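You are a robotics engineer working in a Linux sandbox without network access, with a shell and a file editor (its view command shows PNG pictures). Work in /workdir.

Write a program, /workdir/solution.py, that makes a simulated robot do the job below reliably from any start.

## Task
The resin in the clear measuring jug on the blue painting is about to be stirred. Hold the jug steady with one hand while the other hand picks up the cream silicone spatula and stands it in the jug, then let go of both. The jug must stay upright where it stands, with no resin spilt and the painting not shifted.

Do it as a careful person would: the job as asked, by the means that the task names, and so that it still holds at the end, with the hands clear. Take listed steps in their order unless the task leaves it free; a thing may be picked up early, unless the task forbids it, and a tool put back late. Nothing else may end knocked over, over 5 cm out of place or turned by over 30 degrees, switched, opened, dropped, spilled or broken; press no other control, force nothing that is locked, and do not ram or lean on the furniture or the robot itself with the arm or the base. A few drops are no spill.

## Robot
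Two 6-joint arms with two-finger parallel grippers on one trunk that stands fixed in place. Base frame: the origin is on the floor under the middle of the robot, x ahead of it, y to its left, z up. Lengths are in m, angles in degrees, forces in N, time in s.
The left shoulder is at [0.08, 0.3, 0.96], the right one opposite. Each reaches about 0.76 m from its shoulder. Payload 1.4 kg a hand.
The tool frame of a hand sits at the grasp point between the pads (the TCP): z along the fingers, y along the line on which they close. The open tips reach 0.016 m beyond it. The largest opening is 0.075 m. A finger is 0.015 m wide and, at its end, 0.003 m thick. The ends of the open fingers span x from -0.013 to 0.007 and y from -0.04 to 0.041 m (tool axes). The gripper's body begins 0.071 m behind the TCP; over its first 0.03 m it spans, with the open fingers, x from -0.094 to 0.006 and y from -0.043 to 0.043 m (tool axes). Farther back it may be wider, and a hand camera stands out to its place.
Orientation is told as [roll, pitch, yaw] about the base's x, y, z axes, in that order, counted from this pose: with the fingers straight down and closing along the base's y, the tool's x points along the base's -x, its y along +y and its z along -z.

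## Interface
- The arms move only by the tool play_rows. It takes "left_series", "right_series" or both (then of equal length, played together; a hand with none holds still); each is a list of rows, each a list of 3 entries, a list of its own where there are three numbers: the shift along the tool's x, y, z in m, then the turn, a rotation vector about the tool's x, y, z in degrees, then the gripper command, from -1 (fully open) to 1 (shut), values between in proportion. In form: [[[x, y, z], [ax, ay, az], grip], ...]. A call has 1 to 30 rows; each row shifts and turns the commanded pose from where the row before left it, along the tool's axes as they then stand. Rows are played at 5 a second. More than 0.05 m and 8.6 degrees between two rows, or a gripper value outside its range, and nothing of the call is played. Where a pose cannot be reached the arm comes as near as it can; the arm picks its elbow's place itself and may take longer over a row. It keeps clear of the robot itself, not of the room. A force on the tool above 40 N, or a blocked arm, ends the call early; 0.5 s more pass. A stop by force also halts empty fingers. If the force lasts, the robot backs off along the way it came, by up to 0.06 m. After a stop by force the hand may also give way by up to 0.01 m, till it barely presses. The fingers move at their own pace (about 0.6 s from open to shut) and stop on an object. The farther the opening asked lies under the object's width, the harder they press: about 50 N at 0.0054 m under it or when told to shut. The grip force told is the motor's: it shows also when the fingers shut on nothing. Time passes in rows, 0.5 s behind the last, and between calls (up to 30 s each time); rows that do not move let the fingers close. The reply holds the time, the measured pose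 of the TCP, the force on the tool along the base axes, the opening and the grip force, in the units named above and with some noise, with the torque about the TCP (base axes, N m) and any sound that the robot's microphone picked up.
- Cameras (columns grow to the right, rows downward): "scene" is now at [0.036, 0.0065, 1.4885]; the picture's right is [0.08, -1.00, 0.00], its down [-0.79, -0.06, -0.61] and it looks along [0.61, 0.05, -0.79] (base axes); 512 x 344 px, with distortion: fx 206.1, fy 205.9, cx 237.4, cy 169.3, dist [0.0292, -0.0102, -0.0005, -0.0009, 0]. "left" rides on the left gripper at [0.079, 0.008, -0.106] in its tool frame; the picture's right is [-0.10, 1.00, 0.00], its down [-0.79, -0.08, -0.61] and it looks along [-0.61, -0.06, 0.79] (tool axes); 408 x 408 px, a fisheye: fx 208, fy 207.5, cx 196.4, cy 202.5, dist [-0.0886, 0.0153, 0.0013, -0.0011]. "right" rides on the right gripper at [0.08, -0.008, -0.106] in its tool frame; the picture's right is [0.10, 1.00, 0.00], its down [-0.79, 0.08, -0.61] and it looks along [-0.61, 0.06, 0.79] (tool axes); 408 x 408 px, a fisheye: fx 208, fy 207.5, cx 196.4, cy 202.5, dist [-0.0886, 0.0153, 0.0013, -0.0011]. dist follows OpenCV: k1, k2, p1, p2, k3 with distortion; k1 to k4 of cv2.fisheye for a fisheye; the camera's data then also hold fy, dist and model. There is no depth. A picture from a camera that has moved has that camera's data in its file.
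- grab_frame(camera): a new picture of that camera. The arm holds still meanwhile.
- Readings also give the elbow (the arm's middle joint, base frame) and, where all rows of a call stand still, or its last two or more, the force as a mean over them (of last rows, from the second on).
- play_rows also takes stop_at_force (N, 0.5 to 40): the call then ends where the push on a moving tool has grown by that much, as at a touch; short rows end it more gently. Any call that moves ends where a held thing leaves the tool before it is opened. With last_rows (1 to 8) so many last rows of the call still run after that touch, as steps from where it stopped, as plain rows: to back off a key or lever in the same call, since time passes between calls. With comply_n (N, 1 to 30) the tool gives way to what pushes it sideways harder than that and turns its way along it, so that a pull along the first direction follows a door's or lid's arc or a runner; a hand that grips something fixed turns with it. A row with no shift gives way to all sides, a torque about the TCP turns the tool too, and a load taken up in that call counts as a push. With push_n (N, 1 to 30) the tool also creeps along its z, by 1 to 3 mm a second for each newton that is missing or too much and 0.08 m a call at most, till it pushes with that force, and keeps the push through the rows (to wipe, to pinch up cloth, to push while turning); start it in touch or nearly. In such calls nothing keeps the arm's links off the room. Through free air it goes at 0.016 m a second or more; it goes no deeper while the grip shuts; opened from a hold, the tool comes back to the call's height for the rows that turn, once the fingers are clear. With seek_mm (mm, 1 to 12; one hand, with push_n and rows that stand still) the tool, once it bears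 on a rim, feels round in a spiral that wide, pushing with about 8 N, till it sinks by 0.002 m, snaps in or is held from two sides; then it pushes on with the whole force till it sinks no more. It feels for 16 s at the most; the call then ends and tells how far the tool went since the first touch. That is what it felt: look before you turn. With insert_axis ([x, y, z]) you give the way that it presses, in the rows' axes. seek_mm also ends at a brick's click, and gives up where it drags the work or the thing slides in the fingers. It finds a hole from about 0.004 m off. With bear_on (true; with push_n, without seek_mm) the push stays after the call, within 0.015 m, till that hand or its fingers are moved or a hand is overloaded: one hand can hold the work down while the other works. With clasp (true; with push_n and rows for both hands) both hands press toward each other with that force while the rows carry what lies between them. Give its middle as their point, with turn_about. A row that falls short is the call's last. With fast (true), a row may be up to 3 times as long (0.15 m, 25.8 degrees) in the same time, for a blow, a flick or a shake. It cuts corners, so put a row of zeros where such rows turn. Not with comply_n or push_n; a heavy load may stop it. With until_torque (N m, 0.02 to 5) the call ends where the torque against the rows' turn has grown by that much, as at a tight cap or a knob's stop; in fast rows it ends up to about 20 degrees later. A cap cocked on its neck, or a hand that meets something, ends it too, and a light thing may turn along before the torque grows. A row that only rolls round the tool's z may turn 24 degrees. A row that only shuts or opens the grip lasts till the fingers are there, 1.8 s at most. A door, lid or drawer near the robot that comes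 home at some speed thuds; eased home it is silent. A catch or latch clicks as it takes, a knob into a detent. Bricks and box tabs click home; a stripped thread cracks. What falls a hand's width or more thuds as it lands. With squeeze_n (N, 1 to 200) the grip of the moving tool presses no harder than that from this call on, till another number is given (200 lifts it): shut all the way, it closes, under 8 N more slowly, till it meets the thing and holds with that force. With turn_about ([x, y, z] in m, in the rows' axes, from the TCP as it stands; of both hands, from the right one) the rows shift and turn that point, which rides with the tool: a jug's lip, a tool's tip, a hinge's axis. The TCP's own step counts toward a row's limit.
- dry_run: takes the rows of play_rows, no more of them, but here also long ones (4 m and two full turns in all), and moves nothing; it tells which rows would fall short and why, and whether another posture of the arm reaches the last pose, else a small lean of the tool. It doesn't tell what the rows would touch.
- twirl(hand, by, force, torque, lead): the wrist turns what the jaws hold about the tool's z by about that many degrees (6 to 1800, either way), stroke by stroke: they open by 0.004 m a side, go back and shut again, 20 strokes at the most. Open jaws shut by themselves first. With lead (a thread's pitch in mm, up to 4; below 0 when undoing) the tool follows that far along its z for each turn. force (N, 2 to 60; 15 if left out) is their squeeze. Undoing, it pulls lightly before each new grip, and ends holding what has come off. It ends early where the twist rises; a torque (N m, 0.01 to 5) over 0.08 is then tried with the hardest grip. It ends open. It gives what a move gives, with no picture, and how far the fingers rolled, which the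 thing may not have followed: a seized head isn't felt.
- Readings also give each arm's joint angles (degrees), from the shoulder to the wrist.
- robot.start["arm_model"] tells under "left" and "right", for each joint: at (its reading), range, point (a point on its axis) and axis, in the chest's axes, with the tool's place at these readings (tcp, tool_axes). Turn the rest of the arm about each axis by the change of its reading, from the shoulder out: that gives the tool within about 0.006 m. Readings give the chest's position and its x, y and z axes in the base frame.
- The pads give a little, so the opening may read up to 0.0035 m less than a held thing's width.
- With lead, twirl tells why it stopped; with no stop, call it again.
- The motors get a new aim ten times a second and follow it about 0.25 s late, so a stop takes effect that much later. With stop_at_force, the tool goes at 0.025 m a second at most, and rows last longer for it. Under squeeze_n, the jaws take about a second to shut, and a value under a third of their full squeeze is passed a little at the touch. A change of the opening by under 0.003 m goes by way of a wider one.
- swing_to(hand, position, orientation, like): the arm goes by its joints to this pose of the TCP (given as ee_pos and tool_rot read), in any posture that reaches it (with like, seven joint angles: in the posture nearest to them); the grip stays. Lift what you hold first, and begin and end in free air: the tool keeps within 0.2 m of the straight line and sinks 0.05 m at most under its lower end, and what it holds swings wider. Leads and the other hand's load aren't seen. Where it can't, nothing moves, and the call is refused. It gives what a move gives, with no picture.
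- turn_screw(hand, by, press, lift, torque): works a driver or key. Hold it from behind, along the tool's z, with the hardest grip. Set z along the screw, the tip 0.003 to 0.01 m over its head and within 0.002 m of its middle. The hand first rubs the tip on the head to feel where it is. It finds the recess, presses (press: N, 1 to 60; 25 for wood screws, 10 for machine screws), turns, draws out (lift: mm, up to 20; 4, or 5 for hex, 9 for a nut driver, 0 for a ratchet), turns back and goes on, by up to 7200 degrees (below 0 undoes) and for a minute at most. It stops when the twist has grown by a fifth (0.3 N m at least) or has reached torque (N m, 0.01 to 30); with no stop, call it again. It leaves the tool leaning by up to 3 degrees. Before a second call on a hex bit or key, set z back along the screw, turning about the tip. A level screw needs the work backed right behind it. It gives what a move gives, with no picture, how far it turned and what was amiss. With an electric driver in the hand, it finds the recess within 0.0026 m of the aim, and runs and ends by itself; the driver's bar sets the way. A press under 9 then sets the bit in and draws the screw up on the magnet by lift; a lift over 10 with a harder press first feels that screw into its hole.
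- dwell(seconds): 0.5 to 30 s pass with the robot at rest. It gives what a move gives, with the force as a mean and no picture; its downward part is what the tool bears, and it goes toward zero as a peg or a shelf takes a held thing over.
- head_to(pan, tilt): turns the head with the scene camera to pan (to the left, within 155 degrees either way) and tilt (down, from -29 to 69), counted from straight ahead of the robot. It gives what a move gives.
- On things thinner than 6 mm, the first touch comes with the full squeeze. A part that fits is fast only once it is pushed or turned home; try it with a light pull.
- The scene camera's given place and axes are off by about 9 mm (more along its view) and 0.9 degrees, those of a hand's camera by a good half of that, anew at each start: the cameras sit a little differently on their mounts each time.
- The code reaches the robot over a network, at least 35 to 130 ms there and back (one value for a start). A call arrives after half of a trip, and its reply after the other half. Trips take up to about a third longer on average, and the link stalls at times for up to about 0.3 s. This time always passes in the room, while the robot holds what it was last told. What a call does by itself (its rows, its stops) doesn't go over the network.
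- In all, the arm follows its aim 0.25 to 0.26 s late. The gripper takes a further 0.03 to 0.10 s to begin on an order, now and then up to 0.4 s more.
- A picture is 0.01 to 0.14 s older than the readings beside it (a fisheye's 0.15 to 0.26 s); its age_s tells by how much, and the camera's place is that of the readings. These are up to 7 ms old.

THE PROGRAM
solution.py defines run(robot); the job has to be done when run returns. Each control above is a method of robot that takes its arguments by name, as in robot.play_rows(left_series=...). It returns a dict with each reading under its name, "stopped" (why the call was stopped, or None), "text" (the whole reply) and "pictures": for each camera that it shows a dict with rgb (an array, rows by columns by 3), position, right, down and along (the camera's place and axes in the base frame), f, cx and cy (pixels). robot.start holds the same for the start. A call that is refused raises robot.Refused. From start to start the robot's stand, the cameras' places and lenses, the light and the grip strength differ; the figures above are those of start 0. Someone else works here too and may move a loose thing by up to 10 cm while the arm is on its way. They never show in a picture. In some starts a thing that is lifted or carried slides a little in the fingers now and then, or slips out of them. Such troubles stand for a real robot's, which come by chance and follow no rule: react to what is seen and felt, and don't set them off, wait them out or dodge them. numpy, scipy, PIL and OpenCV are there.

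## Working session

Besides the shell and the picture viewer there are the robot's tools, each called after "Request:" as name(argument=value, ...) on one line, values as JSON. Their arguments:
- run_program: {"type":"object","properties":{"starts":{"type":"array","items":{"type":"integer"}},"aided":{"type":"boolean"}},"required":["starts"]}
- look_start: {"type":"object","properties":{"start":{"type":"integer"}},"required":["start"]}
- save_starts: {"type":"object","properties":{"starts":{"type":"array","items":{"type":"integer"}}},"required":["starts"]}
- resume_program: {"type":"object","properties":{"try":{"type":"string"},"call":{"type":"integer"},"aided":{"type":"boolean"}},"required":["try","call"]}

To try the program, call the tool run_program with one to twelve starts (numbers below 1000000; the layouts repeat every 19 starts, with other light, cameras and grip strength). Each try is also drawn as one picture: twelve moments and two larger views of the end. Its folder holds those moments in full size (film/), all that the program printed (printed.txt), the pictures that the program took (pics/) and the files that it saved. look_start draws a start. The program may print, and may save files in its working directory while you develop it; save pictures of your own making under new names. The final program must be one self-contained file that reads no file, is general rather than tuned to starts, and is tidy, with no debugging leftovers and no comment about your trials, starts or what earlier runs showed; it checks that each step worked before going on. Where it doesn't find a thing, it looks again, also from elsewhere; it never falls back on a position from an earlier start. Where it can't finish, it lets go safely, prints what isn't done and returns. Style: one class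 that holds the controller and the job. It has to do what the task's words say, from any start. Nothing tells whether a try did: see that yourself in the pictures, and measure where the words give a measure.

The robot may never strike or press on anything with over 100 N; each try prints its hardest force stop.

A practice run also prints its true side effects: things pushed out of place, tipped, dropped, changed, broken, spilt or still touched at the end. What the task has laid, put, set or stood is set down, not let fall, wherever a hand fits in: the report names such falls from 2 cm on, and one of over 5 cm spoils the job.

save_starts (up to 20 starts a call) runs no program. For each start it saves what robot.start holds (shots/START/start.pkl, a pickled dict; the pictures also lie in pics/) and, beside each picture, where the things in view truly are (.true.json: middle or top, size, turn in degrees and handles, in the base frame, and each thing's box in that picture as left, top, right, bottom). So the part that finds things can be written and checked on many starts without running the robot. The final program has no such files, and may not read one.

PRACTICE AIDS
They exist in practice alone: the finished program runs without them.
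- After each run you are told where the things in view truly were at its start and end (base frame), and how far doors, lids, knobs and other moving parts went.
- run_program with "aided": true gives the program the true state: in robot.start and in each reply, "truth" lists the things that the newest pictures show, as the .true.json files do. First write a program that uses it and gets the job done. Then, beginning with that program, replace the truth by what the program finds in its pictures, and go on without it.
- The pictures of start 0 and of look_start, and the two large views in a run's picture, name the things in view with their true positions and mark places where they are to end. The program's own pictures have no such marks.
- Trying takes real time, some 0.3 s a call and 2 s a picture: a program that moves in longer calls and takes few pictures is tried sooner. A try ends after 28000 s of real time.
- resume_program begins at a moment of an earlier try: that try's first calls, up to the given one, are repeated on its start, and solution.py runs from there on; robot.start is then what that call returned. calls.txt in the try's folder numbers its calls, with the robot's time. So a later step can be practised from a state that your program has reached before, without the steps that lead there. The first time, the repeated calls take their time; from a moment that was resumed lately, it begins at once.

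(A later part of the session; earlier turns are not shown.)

Request:
run_program(starts=[0,2,3,4,6,7,8,9,10,11,12,13], aided=true)

```text
start 0: the program ran to its end; ended at 81 s after 82 calls; force stops 0; side effects: none; picture: runs/008_start0/film.png
truly, at the start (base frame, m): measuring jug middle [0.591, -0.059, 1.009], turned -89.0 degrees; silicone spatula middle [0.518, 0.2, 0.942], turned -90.0 degrees; jug top [0.591, -0.076, 0.942], turned -89.0 degrees; stand cup middle [0.499, -0.273, 0.89], turned -70.0 degrees; stand cup middle [0.502, 0.239, 0.89], turned -50.0 degrees; notched spreader middle [0.521, -0.446, 0.861], turned -98.0 degrees; stoneware spatula pot middle [0.58, 0.52, 0.923], turned -90.0 degrees; second drawer middle [0.59, 0.432, 0.72], slid to 0.0 (shut 0.0, open 0.36); mixing cup middle [0.5, -0.6, 0.906], turned -90.0 degrees; fourth drawer middle [0.588, -0.45, 0.719], slid to 0.0 (shut 0.0, open 0.36); pour painting middle [0.602, 0.004, 0.929], turned -88.0 degrees; third drawer middle [0.588, 0.012, 0.719], slid to 0.0 (shut 0.0, open 0.36)
truly, at the end (base frame, m): measuring jug middle [0.591, -0.059, 1.009], turned -90.0 degrees; silicone spatula middle [0.563, -0.057, 1.056], turned -36.0 degrees; jug top [0.591, -0.077, 0.942], turned -90.0 degrees; stand cup middle [0.499, -0.273, 0.89], turned -70.0 degrees; stand cup middle [0.502, 0.239, 0.89], turned -50.0 degrees; notched spreader middle [0.521, -0.446, 0.861], turned -98.0 degrees; pour painting middle [0.602, 0.004, 0.929], turned -89.0 degrees; mixing cup middle [0.5, -0.6, 0.906], turned -90.0 degrees; stoneware spatula pot middle [0.58, 0.52, 0.923], turned -90.0 degrees; mixing cup middle [0.755, -0.377, 0.906], turned -90.0 degrees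; mixing cup middle [0.72, -0.5, 0.906], turned -90.0 degrees
truly, parts that move: second drawer slides from 0 (shut) to 360 (open) mm: 0 at the start, 0 to 0 on the way, 0 at the end; fourth drawer slides from 0 (shut) to 360 (open) mm: 0 at the start, 0 to 0 on the way, 0 at the end; third drawer slides from 0 (shut) to 360 (open) mm: 0 at the start, 0 to 0 on the way, 0 at the end

start 2: the program ran to its end; ended at 77 s after 82 calls; force stops 0; side effects: none; picture: runs/008_start2/film.png
truly, at the start (base frame, m): measuring jug middle [0.591, -0.109, 1.009], turned -89.0 degrees; silicone spatula middle [0.518, 0.15, 0.942], turned -90.0 degrees; jug top [0.591, -0.126, 0.942], turned -89.0 degrees; stand cup middle [0.499, -0.323, 0.89], turned -70.0 degrees; stand cup middle [0.502, 0.189, 0.89], turned -50.0 degrees; notched spreader middle [0.521, -0.496, 0.861], turned -98.0 degrees; stoneware spatula pot middle [0.58, 0.47, 0.923], turned -90.0 degrees; second drawer middle [0.59, 0.382, 0.72], slid to 0.0 (shut 0.0, open 0.36); fourth drawer middle [0.588, -0.5, 0.719], slid to 0.0 (shut 0.0, open 0.36); pour painting middle [0.602, -0.046, 0.929], turned -88.0 degrees; mixing cup middle [0.5, -0.65, 0.906], turned -90.0 degrees; third drawer middle [0.588, -0.038, 0.719], slid to 0.0 (shut 0.0, open 0.36); spirit level middle [0.65, 0.575, 0.886], turned 2.0 degrees
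truly, at the end (base frame, m): measuring jug middle [0.59, -0.109, 1.009], turned -89.0 degrees; silicone spatula middle [0.561, -0.108, 1.056], turned -33.0 degrees; jug top [0.591, -0.126, 0.942], turned -89.0 degrees; stand cup middle [0.499, -0.323, 0.89], turned -70.0 degrees; stand cup middle [0.502, 0.189, 0.89], turned -50.0 degrees; pour painting middle [0.602, -0.046, 0.929], turned -89.0 degrees; notched spreader middle [0.521, -0.496, 0.861], turned -98.0 degrees; stoneware spatula pot middle [0.58, 0.47, 0.923], turned -90.0 degrees
truly, parts that move: second drawer slides from 0 (shut) to 360 (open) mm: 0 at the start, 0 to 0 on the way, 0 at the end; fourth drawer slides from 0 (shut) to 360 (open) mm: 0 at the start, 0 to 0 on the way, 0 at the end; third drawer slides from 0 (shut) to 360 (open) mm: 0 at the start, 0 to 0 on the way, 0 at the end

start 3: the program ran to its end; ended at 77 s after 81 calls; force stops 0; side effects: none; picture: runs/008_start3/film.png
truly, at the start (base frame, m): measuring jug middle [0.591, -0.059, 1.009], turned -89.0 degrees; silicone spatula middle [0.518, 0.2, 0.942], turned -90.0 degrees; jug top [0.591, -0.076, 0.942], turned -89.0 degrees; stand cup middle [0.499, -0.273, 0.89], turned -70.0 degrees; stand cup middle [0.502, 0.239, 0.89], turned -50.0 degrees; notched spreader middle [0.521, -0.446, 0.861], turned -98.0 degrees; stoneware spatula pot middle [0.58, 0.52, 0.923], turned -90.0 degrees; second drawer middle [0.59, 0.432, 0.72], slid to 0.0 (shut 0.0, open 0.36); mixing cup middle [0.5, -0.6, 0.906], turned -90.0 degrees; fourth drawer middle [0.588, -0.45, 0.719], slid to 0.0 (shut 0.0, open 0.36); pour painting middle [0.602, 0.004, 0.929], turned -88.0 degrees; third drawer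 middle [0.588, 0.012, 0.719], slid to 0.0 (shut 0.0, open 0.36)
truly, at the end (base frame, m): measuring jug middle [0.59, -0.057, 1.009], turned -91.0 degrees; silicone spatula middle [0.553, -0.057, 1.061], turned -35.0 degrees; jug top [0.59, -0.075, 0.942], turned -91.0 degrees; stand cup middle [0.499, -0.272, 0.89], turned -70.0 degrees; stand cup middle [0.502, 0.24, 0.89], turned -50.0 degrees; notched spreader middle [0.521, -0.446, 0.861], turned -98.0 degrees; pour painting middle [0.602, 0.005, 0.929], turned -89.0 degrees; mixing cup middle [0.5, -0.6, 0.906], turned -90.0 degrees; stoneware spatula pot middle [0.58, 0.52, 0.923], turned -90.0 degrees; mixing cup middle [0.755, -0.377, 0.906], turned -90.0 degrees
truly, parts that move: second drawer slides from 0 (shut) to 360 (open) mm: 0 at the start, 0 to 0 on the way, 0 at the end; fourth drawer slides from 0 (shut) to 360 (open) mm: 0 at the start, 0 to 0 on the way, 0 at the end; third drawer slides from 0 (shut) to 360 (open) mm: 0 at the start, 0 to 0 on the way, 0 at the end

start 4: the program crashed; ended at 14 s after 9 calls; force stops 0; side effects: none; picture: runs/008_start4/film.png
truly, at the start (base frame, m): measuring jug middle [0.641, -0.109, 1.009], turned -89.0 degrees; silicone spatula middle [0.568, 0.15, 0.942], turned -90.0 degrees; jug top [0.641, -0.126, 0.942], turned -89.0 degrees; stand cup middle [0.549, -0.323, 0.89], turned -70.0 degrees; notched spreader middle [0.571, -0.496, 0.861], turned -98.0 degrees; stand cup middle [0.552, 0.189, 0.89], turned -50.0 degrees; fourth drawer middle [0.638, -0.5, 0.719], slid to 0.0 (shut 0.0, open 0.36); pour painting middle [0.652, -0.046, 0.929], turned -88.0 degrees; stoneware spatula pot middle [0.63, 0.47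, 0.923], turned -90.0 degrees; mixing cup middle [0.55, -0.65, 0.906], turned -90.0 degrees; second drawer middle [0.64, 0.382, 0.72], slid to 0.0 (shut 0.0, open 0.36); third drawer middle [0.638, -0.038, 0.719], slid to 0.0 (shut 0.0, open 0.36); mixing cup middle [0.805, -0.427, 0.906], turned -90.0 degrees; mixing cup middle [0.77, -0.55, 0.906], turned -90.0 degrees
truly, at the end (base frame, m): measuring jug middle [0.641, -0.109, 1.009], turned -89.0 degrees; silicone spatula middle [0.568, 0.15, 0.942], turned -90.0 degrees; jug top [0.641, -0.126, 0.942], turned -89.0 degrees; stand cup middle [0.549, -0.323, 0.89], turned -70.0 degrees; pour painting middle [0.652, -0.046, 0.929], turned -88.0 degrees; stoneware spatula pot middle [0.63, 0.47, 0.923], turned -90.0 degrees; notched spreader middle [0.571, -0.496, 0.861], turned -98.0 degrees
truly, parts that move: fourth drawer slides from 0 (shut) to 360 (open) mm: 0 at the start, 0 to 0 on the way, 0 at the end; second drawer slides from 0 (shut) to 360 (open) mm: 0 at the start, 0 to 0 on the way, 0 at the end; third drawer slides from 0 (shut) to 360 (open) mm: 0 at the start, 0 to 0 on the way, 0 at the end
  r = _umath_linalg.det(a, signature=signature)
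Traceback (most recent call last):
  File "solution.py", line 5, in run
    with open('detail.txt','w') as f, contextlib.redirect_stdout(f): b=job(robot)
                                                                       ~~~^^^^^^^
  File "solution.py", line 18, in job
    swing(b,'right',np.r_[j[:2],z]-d*dirv(az,0),aim(az,40)); b.snap('right'); b.show('measuring jug')
    ~~~~~^^^^^^^^^^^^^^^^^^^^^^^^^^^^^^^^^^^^^^^^^^^^^^^^^^
  File "/workdir/dev/base.py", line 52, in swing
    L=sum(max(np.linalg.norm(c[0]-a[0])/step,np.degrees(Ro.from_matrix(a[1].T@c[1]).magnitude())/astep) for a,c in zip(P,P[1:]))
  File "/workdir/dev/base.py", line 52, in <genexpr>
    L=sum(max(np.linalg.norm(c[0]-a[0])/step,np.degrees(Ro.from_matrix(a[1].T@c[1]).magnitude())/astep) for a,c in zip(P,P[1:]))
                                                        ~~~~~~~~~~~~~~^^^^^^^^^^^^^
  File "scipy/spatial/transform/_rotation.pyx", line 1159, in scipy.spatial.transform._rotation.Rotation.from_matrix
numpy.linalg.LinAlgError: SVD did not converge

start 6: the program ran to its end; ended at 80 s after 79 calls; force stops 0; side effects: none; picture: runs/008_start6/film.png
truly, at the start (base frame, m): measuring jug middle [0.591, -0.059, 1.009], turned -89.0 degrees; silicone spatula middle [0.518, 0.2, 0.942], turned -90.0 degrees; jug top [0.591, -0.076, 0.942], turned -89.0 degrees; stand cup middle [0.499, -0.273, 0.89], turned -70.0 degrees; stand cup middle [0.502, 0.239, 0.89], turned -50.0 degrees; notched spreader middle [0.521, -0.446, 0.861], turned -98.0 degrees; stoneware spatula pot middle [0.58, 0.52, 0.923], turned -90.0 degrees; second drawer middle [0.59, 0.432, 0.72], slid to 0.0 (shut 0.0, open 0.36); mixing cup middle [0.5, -0.6, 0.906], turned -90.0 degrees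; fourth drawer middle [0.588, -0.45, 0.719], slid to 0.0 (shut 0.0, open 0.36); pour painting middle [0.602, 0.004, 0.929], turned -88.0 degrees; third drawer middle [0.588, 0.012, 0.719], slid to 0.0 (shut 0.0, open 0.36)
truly, at the end (base frame, m): measuring jug middle [0.592, -0.059, 1.009], turned -90.0 degrees; silicone spatula middle [0.562, -0.062, 1.055], turned -34.0 degrees; jug top [0.592, -0.077, 0.942], turned -90.0 degrees; stand cup middle [0.499, -0.273, 0.89], turned -70.0 degrees; stand cup middle [0.502, 0.239, 0.89], turned -50.0 degrees; notched spreader middle [0.521, -0.446, 0.861], turned -98.0 degrees; pour painting middle [0.603, 0.004, 0.929], turned -89.0 degrees; mixing cup middle [0.5, -0.6, 0.906], turned -90.0 degrees; mixing cup middle [0.755, -0.377, 0.906], turned -90.0 degrees; stoneware spatula pot middle [0.58, 0.52, 0.923], turned -90.0 degrees; mixing cup middle [0.72, -0.5, 0.906], turned -90.0 degrees
truly, parts that move: second drawer slides from 0 (shut) to 360 (open) mm: 0 at the start, 0 to 0 on the way, 0 at the end; fourth drawer slides from 0 (shut) to 360 (open) mm: 0 at the start, 0 to 0 on the way, 0 at the end; third drawer slides from 0 (shut) to 360 (open) mm: 0 at the start, 0 to 0 on the way, 0 at the end

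start 7: the program crashed; ended at 13 s after 9 calls; force stops 0; side effects: none; picture: runs/008_start7/film.png
truly, at the start (base frame, m): measuring jug middle [0.641, -0.109, 1.009], turned -89.0 degrees; silicone spatula middle [0.568, 0.15, 0.942], turned -90.0 degrees; jug top [0.641, -0.126, 0.942], turned -89.0 degrees; stand cup middle [0.549, -0.323, 0.89], turned -70.0 degrees; notched spreader middle [0.571, -0.496, 0.861], turned -98.0 degrees; stand cup middle [0.552, 0.189, 0.89], turned -50.0 degrees; fourth drawer middle [0.638, -0.5, 0.719], slid to 0.0 (shut 0.0, open 0.36); pour painting middle [0.652, -0.046, 0.929], turned -88.0 degrees; stoneware spatula pot middle [0.63, 0.47, 0.923], turned -90.0 degrees; second drawer middle [0.64, 0.382, 0.72], slid to 0.0 (shut 0.0, open 0.36); mixing cup middle [0.55, -0.65, 0.906], turned -90.0 degrees; third drawer middle [0.638, -0.038, 0.719], slid to 0.0 (shut 0.0, open 0.36); mixing cup middle [0.805, -0.427, 0.906], turned -90.0 degrees; mixing cup middle [0.77, -0.55, 0.906], turned -90.0 degrees
truly, at the end (base frame, m): measuring jug middle [0.641, -0.109, 1.009], turned -89.0 degrees; silicone spatula middle [0.568, 0.15, 0.942], turned -90.0 degrees; jug top [0.641, -0.126, 0.942], turned -89.0 degrees; stand cup middle [0.549, -0.323, 0.89], turned -70.0 degrees; pour painting middle [0.652, -0.046, 0.929], turned -88.0 degrees; stoneware spatula pot middle [0.63, 0.47, 0.923], turned -90.0 degrees; notched spreader middle [0.571, -0.496, 0.861], turned -98.0 degrees
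truly, parts that move: fourth drawer slides from 0 (shut) to 360 (open) mm: 0 at the start, 0 to 0 on the way, 0 at the end; second drawer slides from 0 (shut) to 360 (open) mm: 0 at the start, 0 to 0 on the way, 0 at the end; third drawer slides from 0 (shut) to 360 (open) mm: 0 at the start, 0 to 0 on the way, 0 at the end
  r = _umath_linalg.det(a, signature=signature)
Traceback (most recent call last):
  File "solution.py", line 5, in run
    with open('detail.txt','w') as f, contextlib.redirect_stdout(f): b=job(robot)
                                                                       ~~~^^^^^^^
  File "solution.py", line 18, in job
    swing(b,'right',np.r_[j[:2],z]-d*dirv(az,0),aim(az,40)); b.snap('right'); b.show('measuring jug')
    ~~~~~^^^^^^^^^^^^^^^^^^^^^^^^^^^^^^^^^^^^^^^^^^^^^^^^^^
  File "/workdir/dev/base.py", line 52, in swing
    L=sum(max(np.linalg.norm(c[0]-a[0])/step,np.degrees(Ro.from_matrix(a[1].T@c[1]).magnitude())/astep) for a,c in zip(P,P[1:]))
  File "/workdir/dev/base.py", line 52, in <genexpr>
    L=sum(max(np.linalg.norm(c[0]-a[0])/step,np.degrees(Ro.from_matrix(a[1].T@c[1]).magnitude())/astep) for a,c in zip(P,P[1:]))
                                                        ~~~~~~~~~~~~~~^^^^^^^^^^^^^
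  File "scipy/spatial/transform/_rotation.pyx", line 1159, in scipy.spatial.transform._rotation.Rotation.from_matrix
numpy.linalg.LinAlgError: SVD did not converge

start 8: the program ran to its end; ended at 77 s after 79 calls; force stops 0; side effects: none; picture: runs/008_start8/film.png
truly, at the start (base frame, m): measuring jug middle [0.591, -0.109, 1.009], turned -89.0 degrees; silicone spatula middle [0.518, 0.15, 0.942], turned -90.0 degrees; jug top [0.591, -0.126, 0.942], turned -89.0 degrees; stand cup middle [0.499, -0.323, 0.89], turned -70.0 degrees; stand cup middle [0.502, 0.189, 0.89], turned -50.0 degrees; notched spreader middle [0.521, -0.496, 0.861], turned -98.0 degrees; stoneware spatula pot middle [0.58, 0.47, 0.923], turned -90.0 degrees; second drawer middle [0.59, 0.382, 0.72], slid to 0.0 (shut 0.0, open 0.36); fourth drawer middle [0.588, -0.5, 0.719], slid to 0.0 (shut 0.0, open 0.36); pour painting middle [0.602, -0.046, 0.929], turned -88.0 degrees; mixing cup middle [0.5, -0.65, 0.906], turned -90.0 degrees; third drawer middle [0.588, -0.038, 0.719], slid to 0.0 (shut 0.0, open 0.36); spirit level middle [0.65, 0.575, 0.886], turned 2.0 degrees
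truly, at the end (base frame, m): measuring jug middle [0.591, -0.109, 1.009], turned -88.0 degrees; silicone spatula middle [0.563, -0.111, 1.055], turned -29.0 degrees; jug top [0.592, -0.127, 0.942], turned -88.0 degrees; stand cup middle [0.499, -0.323, 0.89], turned -70.0 degrees; stand cup middle [0.502, 0.189, 0.89], turned -50.0 degrees; pour painting middle [0.603, -0.046, 0.929], turned -89.0 degrees; notched spreader middle [0.521, -0.496, 0.861], turned -98.0 degrees; stoneware spatula pot middle [0.58, 0.47, 0.923], turned -90.0 degrees; mixing cup middle [0.755, -0.427, 0.906], turned -90.0 degrees; mixing cup middle [0.5, -0.65, 0.906], turned -90.0 degrees
truly, parts that move: second drawer slides from 0 (shut) to 360 (open) mm: 0 at the start, 0 to 0 on the way, 0 at the end; fourth drawer slides from 0 (shut) to 360 (open) mm: 0 at the start, 0 to 0 on the way, 0 at the end; third drawer slides from 0 (shut) to 360 (open) mm: 0 at the start, 0 to 0 on the way, 0 at the end

start 9: the program ran to its end; ended at 82 s after 82 calls; force stops 0; side effects: none; picture: runs/008_start9/film.png
truly, at the start (base frame, m): measuring jug middle [0.591, -0.109, 1.009], turned -89.0 degrees; silicone spatula middle [0.518, 0.15, 0.942], turned -90.0 degrees; jug top [0.591, -0.126, 0.942], turned -89.0 degrees; stand cup middle [0.499, -0.323, 0.89], turned -70.0 degrees; stand cup middle [0.502, 0.189, 0.89], turned -50.0 degrees; notched spreader middle [0.521, -0.496, 0.861], turned -98.0 degrees; stoneware spatula pot middle [0.58, 0.47, 0.923], turned -90.0 degrees; second drawer middle [0.59, 0.382, 0.72], slid to 0.0 (shut 0.0, open 0.36); fourth drawer middle [0.588, -0.5, 0.719], slid to 0.0 (shut 0.0, open 0.36); pour painting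 middle [0.602, -0.046, 0.929], turned -88.0 degrees; mixing cup middle [0.5, -0.65, 0.906], turned -90.0 degrees; third drawer middle [0.588, -0.038, 0.719], slid to 0.0 (shut 0.0, open 0.36); spirit level middle [0.65, 0.575, 0.886], turned 2.0 degrees
truly, at the end (base frame, m): measuring jug middle [0.594, -0.11, 1.009], turned -91.0 degrees; silicone spatula middle [0.562, -0.113, 1.056], turned -35.0 degrees; jug top [0.594, -0.127, 0.942], turned -91.0 degrees; stand cup middle [0.5, -0.323, 0.89], turned -70.0 degrees; stand cup middle [0.502, 0.189, 0.89], turned -50.0 degrees; pour painting middle [0.603, -0.045, 0.929], turned -89.0 degrees; notched spreader middle [0.521, -0.496, 0.861], turned -98.0 degrees; stoneware spatula pot middle [0.58, 0.47, 0.923], turned -90.0 degrees; stand cup middle [0.701, 0.219, 0.89], turned -30.0 degrees; mixing cup middle [0.755, -0.427, 0.906], turned -90.0 degrees
truly, parts that move: second drawer slides from 0 (shut) to 360 (open) mm: 0 at the start, 0 to 0 on the way, 0 at the end; fourth drawer slides from 0 (shut) to 360 (open) mm: 0 at the start, 0 to 0 on the way, 0 at the end; third drawer slides from 0 (shut) to 360 (open) mm: 0 at the start, 0 to 0 on the way, 0 at the end

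start 10: the program ran to its end; ended at 72 s after 80 calls; force stops 0; side effects: none; picture: runs/008_start10/film.png
truly, at the start (base frame, m): measuring jug middle [0.591, -0.109, 1.009], turned -89.0 degrees; silicone spatula middle [0.518, 0.15, 0.942], turned -90.0 degrees; jug top [0.591, -0.126, 0.942], turned -89.0 degrees; stand cup middle [0.499, -0.323, 0.89], turned -70.0 degrees; stand cup middle [0.502, 0.189, 0.89], turned -50.0 degrees; notched spreader middle [0.521, -0.496, 0.861], turned -98.0 degrees; stoneware spatula pot middle [0.58, 0.47, 0.923], turned -90.0 degrees; second drawer middle [0.59, 0.382, 0.72], slid to 0.0 (shut 0.0, open 0.36); fourth drawer middle [0.588, -0.5, 0.719], slid to 0.0 (shut 0.0, open 0.36); pour painting middle [0.602, -0.046, 0.929], turned -88.0 degrees; mixing cup middle [0.5, -0.65, 0.906], turned -90.0 degrees; third drawer middle [0.588, -0.038, 0.719], slid to 0.0 (shut 0.0, open 0.36); spirit level middle [0.65, 0.575, 0.886], turned 2.0 degrees
truly, at the end (base frame, m): measuring jug middle [0.59, -0.11, 1.009], turned -88.0 degrees; silicone spatula middle [0.562, -0.101, 1.059], turned -41.0 degrees; jug top [0.59, -0.128, 0.942], turned -88.0 degrees; stand cup middle [0.499, -0.323, 0.89], turned -70.0 degrees; stand cup middle [0.502, 0.189, 0.89], turned -50.0 degrees; pour painting middle [0.603, -0.046, 0.929], turned -89.0 degrees; notched spreader middle [0.521, -0.496, 0.861], turned -98.0 degrees; stoneware spatula pot middle [0.58, 0.47, 0.923], turned -90.0 degrees; mixing cup middle [0.755, -0.427, 0.906], turned -90.0 degrees; mixing cup middle [0.5, -0.65, 0.906], turned -90.0 degrees
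truly, parts that move: second drawer slides from 0 (shut) to 360 (open) mm: 0 at the start, 0 to 0 on the way, 0 at the end; fourth drawer slides from 0 (shut) to 360 (open) mm: 0 at the start, 0 to 0 on the way, 0 at the end; third drawer slides from 0 (shut) to 360 (open) mm: 0 at the start, 0 to 0 on the way, 0 at the end

start 11: the program ran to its end; ended at 81 s after 81 calls; force stops 0; side effects: none; picture: runs/008_start11/film.png
truly, at the start (base frame, m): measuring jug middle [0.591, -0.109, 1.009], turned -89.0 degrees; silicone spatula middle [0.518, 0.15, 0.942], turned -90.0 degrees; jug top [0.591, -0.126, 0.942], turned -89.0 degrees; stand cup middle [0.499, -0.323, 0.89], turned -70.0 degrees; stand cup middle [0.502, 0.189, 0.89], turned -50.0 degrees; notched spreader middle [0.521, -0.496, 0.861], turned -98.0 degrees; stoneware spatula pot middle [0.58, 0.47, 0.923], turned -90.0 degrees; second drawer middle [0.59, 0.382, 0.72], slid to 0.0 (shut 0.0, open 0.36); fourth drawer middle [0.588, -0.5, 0.719], slid to 0.0 (shut 0.0, open 0.36); pour painting middle [0.602, -0.046, 0.929], turned -88.0 degrees; mixing cup middle [0.5, -0.65, 0.906], turned -90.0 degrees; third drawer middle [0.588, -0.038, 0.719], slid to 0.0 (shut 0.0, open 0.36); spirit level middle [0.65, 0.575, 0.886], turned 2.0 degrees
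truly, at the end (base frame, m): measuring jug middle [0.589, -0.109, 1.009], turned -88.0 degrees; silicone spatula middle [0.565, -0.101, 1.058], turned -43.0 degrees; jug top [0.59, -0.127, 0.942], turned -88.0 degrees; stand cup middle [0.499, -0.323, 0.89], turned -70.0 degrees; stand cup middle [0.502, 0.189, 0.89], turned -50.0 degrees; pour painting middle [0.602, -0.046, 0.929], turned -88.0 degrees; notched spreader middle [0.521, -0.496, 0.861], turned -98.0 degrees; stoneware spatula pot middle [0.58, 0.47, 0.923], turned -90.0 degrees
truly, parts that move: second drawer slides from 0 (shut) to 360 (open) mm: 0 at the start, 0 to 0 on the way, 0 at the end; fourth drawer slides from 0 (shut) to 360 (open) mm: 0 at the start, 0 to 0 on the way, 0 at the end; third drawer slides from 0 (shut) to 360 (open) mm: 0 at the start, 0 to 0 on the way, 0 at the end

start 12: the program ran to its end; ended at 75 s after 82 calls; force stops 0; side effects: none; picture: runs/008_start12/film.png
truly, at the start (base frame, m): measuring jug middle [0.591, -0.109, 1.009], turned -89.0 degrees; silicone spatula middle [0.518, 0.15, 0.942], turned -90.0 degrees; jug top [0.591, -0.126, 0.942], turned -89.0 degrees; stand cup middle [0.499, -0.323, 0.89], turned -70.0 degrees; stand cup middle [0.502, 0.189, 0.89], turned -50.0 degrees; notched spreader middle [0.521, -0.496, 0.861], turned -98.0 degrees; stoneware spatula pot middle [0.58, 0.47, 0.923], turned -90.0 degrees; second drawer middle [0.59, 0.382, 0.72], slid to 0.0 (shut 0.0, open 0.36); fourth drawer middle [0.588, -0.5, 0.719], slid to 0.0 (shut 0.0, open 0.36); pour painting middle [0.602, -0.046, 0.929], turned -88.0 degrees; mixing cup middle [0.5, -0.65, 0.906], turned -90.0 degrees; third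 drawer middle [0.588, -0.038, 0.719], slid to 0.0 (shut 0.0, open 0.36); spirit level middle [0.65, 0.575, 0.886], turned 2.0 degrees
truly, at the end (base frame, m): measuring jug middle [0.593, -0.106, 1.009], turned -92.0 degrees; silicone spatula middle [0.566, -0.104, 1.055], turned -37.0 degrees; jug top [0.592, -0.124, 0.942], turned -92.0 degrees; stand cup middle [0.5, -0.322, 0.89], turned -70.0 degrees; stand cup middle [0.502, 0.19, 0.89], turned -50.0 degrees; pour painting middle [0.603, -0.045, 0.929], turned -88.0 degrees; notched spreader middle [0.521, -0.496, 0.861], turned -98.0 degrees; stoneware spatula pot middle [0.58, 0.47, 0.923], turned -90.0 degrees; mixing cup middle [0.755, -0.427, 0.906], turned -90.0 degrees
truly, parts that move: second drawer slides from 0 (shut) to 360 (open) mm: 0 at the start, 0 to 0 on the way, 0 at the end; fourth drawer slides from 0 (shut) to 360 (open) mm: 0 at the start, 0 to 0 on the way, 0 at the end; third drawer slides from 0 (shut) to 360 (open) mm: 0 at the start, 0 to 0 on the way, 0 at the end

start 13: the program ran to its end; ended at 76 s after 79 calls; force stops 0; side effects: none; picture: runs/008_start13/film.png
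truly, at the start (base frame, m): measuring jug middle [0.591, -0.109, 1.009], turned -89.0 degrees; silicone spatula middle [0.518, 0.15, 0.942], turned -90.0 degrees; jug top [0.591, -0.126, 0.942], turned -89.0 degrees; stand cup middle [0.499, -0.323, 0.89], turned -70.0 degrees; stand cup middle [0.502, 0.189, 0.89], turned -50.0 degrees; notched spreader middle [0.521, -0.496, 0.861], turned -98.0 degrees; stoneware spatula pot middle [0.58, 0.47, 0.923], turned -90.0 degrees; second drawer middle [0.59, 0.382, 0.72], slid to 0.0 (shut 0.0, open 0.36); fourth drawer middle [0.588, -0.5, 0.719], slid to 0.0 (shut 0.0, open 0.36); pour painting middle [0.602, -0.046, 0.929], turned -88.0 degrees; mixing cup middle [0.5, -0.65, 0.906], turned -90.0 degrees; third drawer middle [0.588, -0.038, 0.719], slid to 0.0 (shut 0.0, open 0.36); spirit level middle [0.65, 0.575, 0.886], turned 2.0 degrees
truly, at the end (base frame, m): measuring jug middle [0.596, -0.11, 1.009], turned -92.0 degrees; silicone spatula middle [0.567, -0.111, 1.055], turned -34.0 degrees; jug top [0.595, -0.128, 0.942], turned -92.0 degrees; stand cup middle [0.499, -0.323, 0.89], turned -70.0 degrees; stand cup middle [0.502, 0.189, 0.89], turned -50.0 degrees; pour painting middle [0.603, -0.046, 0.929], turned -89.0 degrees; notched spreader middle [0.521, -0.496, 0.861], turned -98.0 degrees; stoneware spatula pot middle [0.58, 0.47, 0.923], turned -90.0 degrees; stand cup middle [0.701, 0.219, 0.89], turned -30.0 degrees; mixing cup middle [0.755, -0.427, 0.906], turned -90.0 degrees
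truly, parts that move: second drawer slides from 0 (shut) to 360 (open) mm: 0 at the start, 0 to 0 on the way, 0 at the end; fourth drawer slides from 0 (shut) to 360 (open) mm: 0 at the start, 0 to 0 on the way, 0 at the end; third drawer slides from 0 (shut) to 360 (open) mm: 0 at the start, 0 to 0 on the way, 0 at the end
```

```bash
cd /workdir; ls; ls dev runs; cat solution.py
```

```text
dev
pics
runs
shots
solution.py
start0
dev:
__pycache__
a.png
b.png
base.py
cam.py
kin.py
m1.png
proto_aided.py
sheet.py
t1.py
t2.py
t3.py
t4.py
t5.py
t6.py
t7.py
z1.png

runs:
002_start0
003_start0
004_start0
004_start1
004_start2
004_start5
005_start1
006_start1
007_start1
008_start0
008_start10
008_start11
008_start12
008_start13
008_start2
008_start3
008_start4
008_start6
008_start7
008_start8
008_start9
import sys; sys.path.insert(0,'/workdir/dev')
from base import *
import io,contextlib
def run(robot):
    with open('detail.txt','w') as f, contextlib.redirect_stdout(f): b=job(robot)
def job(robot):
    b=B(robot)
    for h in ('left','right'):
        p,R=b.pose(h)
        b.go(h,p+[-0.02,0,0.12],R)
    swing(b,'left',[0.33,0.28,1.08],aim(0,50))
    swing(b,'right',[0.33,-0.30,1.10],aim(0,45))
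    b.st=robot.head_to(pan=0,tilt=42)
    b.snap('scene'); b.show(); b.show('measuring jug')
    b.jaw('right',0.04)
    j=np.array(b.truth['jug']['top'])
    for az,d,z in ((25,0.17,1.15),(25,0.11,1.18)):
        swing(b,'right',np.r_[j[:2],z]-d*dirv(az,0),aim(az,40)); b.snap('right'); b.show('measuring jug')
    b.snap('scene')
    for k,back in enumerate(((0.07,0.055),(0.03,0.025))):
        j=np.array(b.truth['jug']['top'])
        a,d,sl=np.radians([-56,22,7]); r=np.array([np.cos(a),np.sin(a),0]); t=np.array([-r[1],r[0],0])
        dn=-np.cos(sl)*np.array([0,0,1.])-np.sin(sl)*r
        Rj=axes(t*np.cos(d)+dn*np.sin(d),-np.cross(t,dn)*np.sign(-np.cross(t,dn)[1]))
        pj=np.r_[j[:2],1.074]+0.0605*r+0.003*t
        swing(b,'right',pj-back[0]*t+[0,0,back[1]],Rj); b.snap('right'); b.snap('scene'); b.show('measuring jug')
    b.go('right',pj,Rj,step=0.01,fix=3); b.snap('right')
    b.jaw('right',0,squeeze_n=10); b.snap('right'); b.snap('scene'); b.show('measuring jug')
    for k in range(3):
        c=np.array(b.truth['silicone spatula']['centre']); az=b.truth['silicone spatula']['yaw']+90
        u=dirv(az,0); g=c-0.102*u; R=G(az,55,77)
        if k==0: swing(b,'left',g+[0.02,0,0.11],aim(az,55)); b.jaw('left',0.05)
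        if k==1: swing(b,'left',g+[-0.06,0.06,0.06],R); b.go('left',g-0.06*R[:,2],R)
        if k==2: b.go('left',g-0.03*R[:,2],R,fix=1)
        b.snap('left'); b.snap('scene'); b.show()
    g=g+0.003*R[:,2]
    b.go('left',g,R,step=0.01,fix=2); b.snap('left')
    b.jaw('left',0,squeeze_n=30); b.snap('left'); b.show()
    b.go('left',g+[0,0,0.04],R,step=0.015); b.snap('left'); b.show()
    j=np.array(b.truth['jug']['top']); haz=np.degrees(np.arctan2(j[1]-0.3,j[0]-0.06)); h=-dirv(haz,0)
    def hold(u,z,lean):
        R=aim(haz,30-lean); bb=R@[np.sin(np.radians(60)),0,0.5]
        return np.r_[j[:2],z]+u*h-0.222*bb,R
    swing(b,'left',g+[0,0,0.17],G(0,55,75)); b.snap('scene'); b.show()
    swing(b,'left',*hold(0.10,1.14,50)); b.snap('scene'); b.snap('right'); b.snap('left'); b.show()
    swing(b,'left',*hold(0.01,1.105,36)); b.snap('scene'); b.snap('right'); b.snap('left'); b.show()
    b.go('left',*hold(-0.003,1.04,28),step=0.015,fix=1); b.snap('scene'); b.snap('right'); b.show(); b.show('measuring jug')
    b.go('left',*hold(-0.010,0.97,22),step=0.015,fix=1); b.snap('scene'); b.snap('right'); b.show()
    b.go('left',*hold(-0.012,0.948,22),step=0.005); b.snap('scene'); b.snap('right'); b.show(); b.show('measuring jug')
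    b.jaw('left',0.03); b.snap('scene'); b.snap('right'); b.snap('left'); b.show()
    b.jaw('left',0.06); p,R=b.pose('left')
    b.go('left',p-0.10*R[:,2]+[0,0,0.02],R,step=0.02); b.snap('scene'); b.snap('left'); b.show()
    b.jaw('right',0.03); p,R=b.pose('right')
    b.go('right',p+[0,0,0.04]-0.02*R[:,2],R,step=0.015)
    swing(b,'right',[0.42,-0.28,1.14],aim(25,35)); b.snap('right')
    swing(b,'left',[0.36,0.24,1.14],aim(-30,30)); b.snap('left'); b.snap('scene'); b.show(); b.show('measuring jug')
```

```bash
cd /workdir; cat dev/base.py dev/kin.py dev/cam.py dev/sheet.py
```

```text
import sys; sys.path.insert(0,'/workdir/dev')
import numpy as np, pickle
from scipy.spatial.transform import Rotation as Ro
from kin import *
np.set_printoptions(precision=4,suppress=True,linewidth=150)
class B:
    def __init__(s,robot):
        s.r=robot; s.st=robot.start; s.grip={'left':-1,'right':-1}; s.log=[]; s.truth={}
        s.note(robot.start); s.arm={h:Arm(robot.start,h) for h in ('left','right')}
    def note(s,r):
        for t in r.get('truth') or []: s.truth[t['name']]=t
    def pose(s,h): return np.array(s.st[h+'_ee_pos']), rot(s.st[h+'_tool_rot'])
    def q(s,h): return np.array(s.st[h+'_joint angles'])
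    def play(s,h,poses,**kw):
        p,R=s.pose(h); out=[]
        for p2,R2 in poses:
            out.append([(R.T@(p2-p)).tolist(), np.degrees(Ro.from_matrix(R.T@R2).as_rotvec()).tolist(), s.grip[h]])
            p,R=p2,R2
        for i in range(0,len(out),30):
            s.st=s.r.play_rows(**{h+'_series':out[i:i+30]},**kw)
            if s.st['stopped']: break
        for l in s.st['text'].split('\n'):
            if 'reach' in l or 'sound' in l or 'left the' in l: print('   !',l)
    def line(s,h,p2,R2,step=0.03,astep=7):
        p,R=s.pose(h); p2=np.array(p2,float); rv=Ro.from_matrix(R2@R.T).as_rotvec()
        n=max(1,int(np.ceil(max(np.linalg.norm(p2-p)/step,np.degrees(np.linalg.norm(rv))/astep))))
        return [(p+(p2-p)*k/n, Ro.from_rotvec(rv*k/n).as_matrix()@R) for k in range(1,n+1)]
    def go(s,h,p2,R2,step=0.03,astep=7,fix=0,tol=0.001,**kw):
        for k in range(fix+1):
            s.play(h,s.line(h,p2,R2,step,astep),**kw)
            p,R=s.pose(h)
            print(h,'go' if k==0 else '  ',np.array(p2),'err',((p-p2)*1000).round(1),np.degrees(Ro.from_matrix(R@R2.T).as_rotvec()).round(1),'q',s.q(h).round(0),'F',s.st[h+'_wrist_force'],'w',s.st[h+'_grip_width'],'stop',s.st['stopped'],'t',s.st['time'])
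            if np.linalg.norm(p-p2)<tol or s.st['stopped']: break
    def jaw(s,h,w,n=3,**kw):
        s.grip[h]=float(np.clip(1-2*w/0.075,-1,1)); s.play(h,[s.pose(h)]*n,**kw)
        print(h,'jaw',w,kw,'->',s.st[h+'_grip_width'],s.st[h+'_finger_force'],'F',s.st[h+'_wrist_force'],s.st['stopped'])
    def snap(s,cam):
        r=s.r.grab_frame(camera=cam); s.note(r)
        s.log.append((cam,r['pictures'][cam],{k:v for k,v in s.st.items() if k!='pictures'},r.get('truth')))
        pickle.dump(s.log,open('log.pkl','wb'))
        return r
    def show(s,n='silicone spatula'):
        t=s.truth[n]; print('   >>',n,t['centre'],'yaw',t['yaw'],'tilt',t['tilt'],t['foot_top_z'])
def G(az,th,ph):
    a,t,f=np.radians([az,th,ph]); b=np.array([np.cos(a),np.sin(a),0]); r=np.array([b[1],-b[0],0])
    m=r*np.sin(f)+np.array([0,0,-np.cos(f)])
    z=np.cos(t)*b+np.sin(t)*m; x=np.sin(t)*b-np.cos(t)*m
    return np.column_stack([x,np.cross(z,x),z])
def swing(b,h,p,R,step=0.025,astep=6):
    q0=b.q(h); q,m=aik(h,np.array(p),R); A=b.arm[h]; q1=q0.copy(); q1[A.idx]=q
    P=[A.fk(q0+(q1-q0)*t) for t in np.linspace(0,1,41)]
    L=sum(max(np.linalg.norm(c[0]-a[0])/step,np.degrees(Ro.from_matrix(a[1].T@c[1]).magnitude())/astep) for a,c in zip(P,P[1:]))
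    n=int(L*1.2)+1
    b.play(h,[A.fk(q0+(q1-q0)*k/n) for k in range(1,n+1)])
    pp,RR=b.pose(h); print(h,'swing',np.array(p),'margin %.0f'%m,'err',((pp-p)*1000).round(1),b.q(h).round(0),b.st['stopped'])
import numpy as np, pickle
from scipy.spatial.transform import Rotation as Ro
from scipy.optimize import least_squares
DOWN=np.diag([-1.,1.,-1.])
def rot(rpy): return Ro.from_euler('xyz',rpy,degrees=True).as_matrix()@DOWN
def rpy(R): return Ro.from_matrix(R@DOWN).as_euler('xyz',degrees=True)
def axes(z,y):
    z=np.array(z,float); z/=np.linalg.norm(z); y=np.array(y,float); y-=z*(y@z); y/=np.linalg.norm(y)
    return np.column_stack([np.cross(y,z),y,z])
class Arm:
    def __init__(s,start,side):
        m=start['arm_model'][side]; s.m=m
        s.at=np.array(m['at']); s.rng=np.array(m['range']); s.pt=np.array(m['point']); s.ax=np.array(m['axis'])
        s.tcp=np.array(m['tcp']); s.R=np.array(m['tool_axes']).T; s.c=np.array(start['chest position'])
        s.idx=[0,1,3,4,5,6]
    def fk(s,q,pts=False):
        R=np.eye(3); t=np.zeros(3); P=[]
        for i in s.idx:
            P.append(R@s.pt[i]+t+s.c)
            a=s.ax[i]/np.linalg.norm(s.ax[i])
            r=Ro.from_rotvec(a*np.radians(q[i]-s.at[i])).as_matrix()
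            t=t+R@(s.pt[i]-r@s.pt[i]); R=R@r
        if pts: return np.array(P)
        return R@s.tcp+t+s.c, R@s.R
    def ik(s,p,R,q0=None):
        q0=s.at.copy() if q0 is None else np.array(q0,float)
        def f(x):
            q=q0.copy(); q[s.idx]=x
            pp,RR=s.fk(q)
            return np.r_[(pp-p)*1000, np.degrees(Ro.from_matrix(RR@R.T).as_rotvec())*2]
        lo,hi=s.rng[s.idx,0],s.rng[s.idx,1]
        r=least_squares(f,np.clip(q0[s.idx],lo+.1,hi-.1),bounds=(lo,hi))
        q=q0.copy(); q[s.idx]=r.x
        return q, np.linalg.norm(r.fun[:3]), np.linalg.norm(r.fun[3:])/2

def dirv(az,dip):
    az,dip=np.radians([az,dip]); return np.array([np.cos(az)*np.cos(dip),np.sin(az)*np.cos(dip),-np.sin(dip)])
def aim(az,dip,roll=0):
    a=np.radians(az)
    return axes(dirv(az,dip),[-np.sin(a),np.cos(a),0])@Ro.from_euler('z',roll,degrees=True).as_matrix()
def aik(side,p,R):
    """analytic; returns joints(6), margin in degrees, points"""
    s=1 if side=='left' else -1
    W=p-R@np.array([0.044,0,0.1665])
    d=W-np.array([0.06,0.3*s,0.96]); az=np.arctan2(d[1],d[0])
    e=np.array([np.cos(az),np.sin(az),0]); n=np.array([-e[1],e[0],0])
    z=R[:,2]; dip=np.arctan2(-z[2],z@e); yaw=np.arcsin(np.clip(z@n,-1,1))
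    u=np.hypot(d[0],d[1])-0.02-0.074*np.cos(dip); v=d[2]+0.074*np.sin(dip)
    l1,l2=0.264,0.2522; r=np.hypot(u,v)
    if r>=l1+l2: return None,-(r-l1-l2)*1000-10
    bend=np.arccos(np.clip((r*r-l1*l1-l2*l2)/(2*l1*l2),-1,1))
    a1=np.arctan2(u,v)-np.arctan2(l2*np.sin(bend),l1+l2*np.cos(bend))
    j2=np.degrees(a1); j3=np.degrees(bend)+13.75
    j5=np.degrees(dip)+90-j2-j3+ -0.0
    link=e*np.cos(dip)-np.array([0,0,1])*np.sin(dip); x0=np.cross(n,link); y0=np.cross(z,x0)
    j7=np.degrees(np.arctan2(R[:,0]@y0,R[:,0]@x0))
    q=np.array([-s*np.degrees(az),j2,j3,j5,90+s*np.degrees(yaw),-s*j7])
    lo=np.array([-148,-88,14+8,-88,2,-118]);hi=np.array([173,118,175,88,178,118])
    return q,min((q-lo).min(),(hi-q).min())
import numpy as np, cv2
from scipy.spatial.transform import Rotation as Ro
class Cam:
    def __init__(s,p):
        s.d=p; s.rgb=p['rgb']; s.p=np.array(p['position'],float)
        U,_,V=np.linalg.svd(np.column_stack([p['right'],p['down'],p['along']])); s.R=U@V
        s.K=np.array([[p['f'],0,p['cx']],[0,p['fy'],p['cy']],[0,0,1.]]); s.k=np.array(p['dist'],float); s.fish=p['model']=='fisheye'
    def proj(s,P):
        c=(np.asarray(P,float)-s.p)@s.R; x,y,z=c[...,0],c[...,1],c[...,2]; k=s.k
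        if s.fish:
            r=np.hypot(x,y)+1e-12; t=np.arctan2(r,z); t2=np.minimum(t*t,1.9)
            g=t*(1+t2*(k[0]+t2*(k[1]+t2*(k[2]+t2*k[3]))))/r; u,v=x*g,y*g
        else:
            x=x/z;y=y/z;r2=x*x+y*y;g=1+r2*(k[0]+r2*(k[1]+r2*k[4]))
            u=x*g+2*k[2]*x*y+k[3]*(r2+2*x*x); v=y*g+k[2]*(r2+2*y*y)+2*k[3]*x*y
        return np.stack([u*s.K[0,0]+s.K[0,2],v*s.K[1,1]+s.K[1,2]],-1)
    def ray(s,uv):
        uv=np.asarray(uv,float); a=uv.reshape(-1,1,2)
        n=(cv2.fisheye.undistortPoints(a,s.K,s.k) if s.fish else cv2.undistortPoints(a,s.K,s.k)).reshape(-1,2)
        d=np.c_[n,np.ones(len(n))]; d/=np.linalg.norm(d,axis=1)[:,None]
        return (d@s.R.T).reshape(uv.shape[:-1]+(3,))
    def plane(s,uv,z):
        d=s.ray(uv); return s.p+d*((z-s.p[2])/d[...,2])[...,None]
    def ortho(s,x0,x1,y0,y1,z,res):
        X,Y=np.meshgrid(np.arange(x1,x0,-res),np.arange(y1,y0,-res),indexing='ij')
        uv=s.proj(np.stack([X,Y,np.full_like(X,z)],-1)).astype(np.float32)
        return cv2.remap(s.rgb,uv[...,0],uv[...,1],cv2.INTER_CUBIC)
def rect(c,l,w,yaw,z,n=30):
    a=np.radians(yaw); u=np.array([np.cos(a),np.sin(a),0]); v=np.array([-u[1],u[0],0]); c=np.array([c[0],c[1],z])
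    C=[c+u*l/2*i+v*w/2*j for i,j in ((1,1),(1,-1),(-1,-1),(-1,1),(1,1))]
    return np.vstack([np.linspace(C[i],C[i+1],n) for i in range(4)])
def circ(c,r,z,n=60):
    a=np.linspace(0,2*np.pi,n); return np.c_[c[0]+r*np.cos(a),c[1]+r*np.sin(a),np.full(n,z)]
def draw(cam,curves,scale=2,crop=None,dots=True):
    im=cv2.resize(cam.rgb[...,::-1],None,fx=scale,fy=scale,interpolation=cv2.INTER_CUBIC)
    for P,col in curves:
        uv=(cam.proj(P)+.5)*scale-.5
        for u in uv:
            if np.all(np.abs(u)<1e4): cv2.circle(im,tuple((u*16).astype(int)),12,col,-1,cv2.LINE_AA,4)
    if crop is not None: im=im[crop[1]*scale:crop[3]*scale,crop[0]*scale:crop[2]*scale]
    return np.ascontiguousarray(im[::-1,::-1]) if cam.fish else im
import sys,pickle,cv2,numpy as np
log=pickle.load(open(sys.argv[1]+'/log.pkl','rb')); sc=float(sys.argv[2]); nc=int(sys.argv[3])
idx=[int(a) for a in sys.argv[4:]] or range(len(log))
ims=[]
for i in idx:
    c,p=log[i][:2]; im=p['rgb'][...,::-1]
    im=im[::-1,::-1] if c!='scene' else cv2.resize(im[20:272,110:362],(408,408))
    im=cv2.resize(im,None,fx=sc,fy=sc,interpolation=cv2.INTER_CUBIC); cv2.putText(im,f'{i} {c}',(3,18),0,.6,(0,255,255),2); ims.append(im)
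while len(ims)%nc: ims.append(ims[0]*0)
cv2.imwrite('/workdir/dev/a.png',np.vstack([np.hstack(ims[i:i+nc]) for i in range(0,len(ims),nc)]))
```

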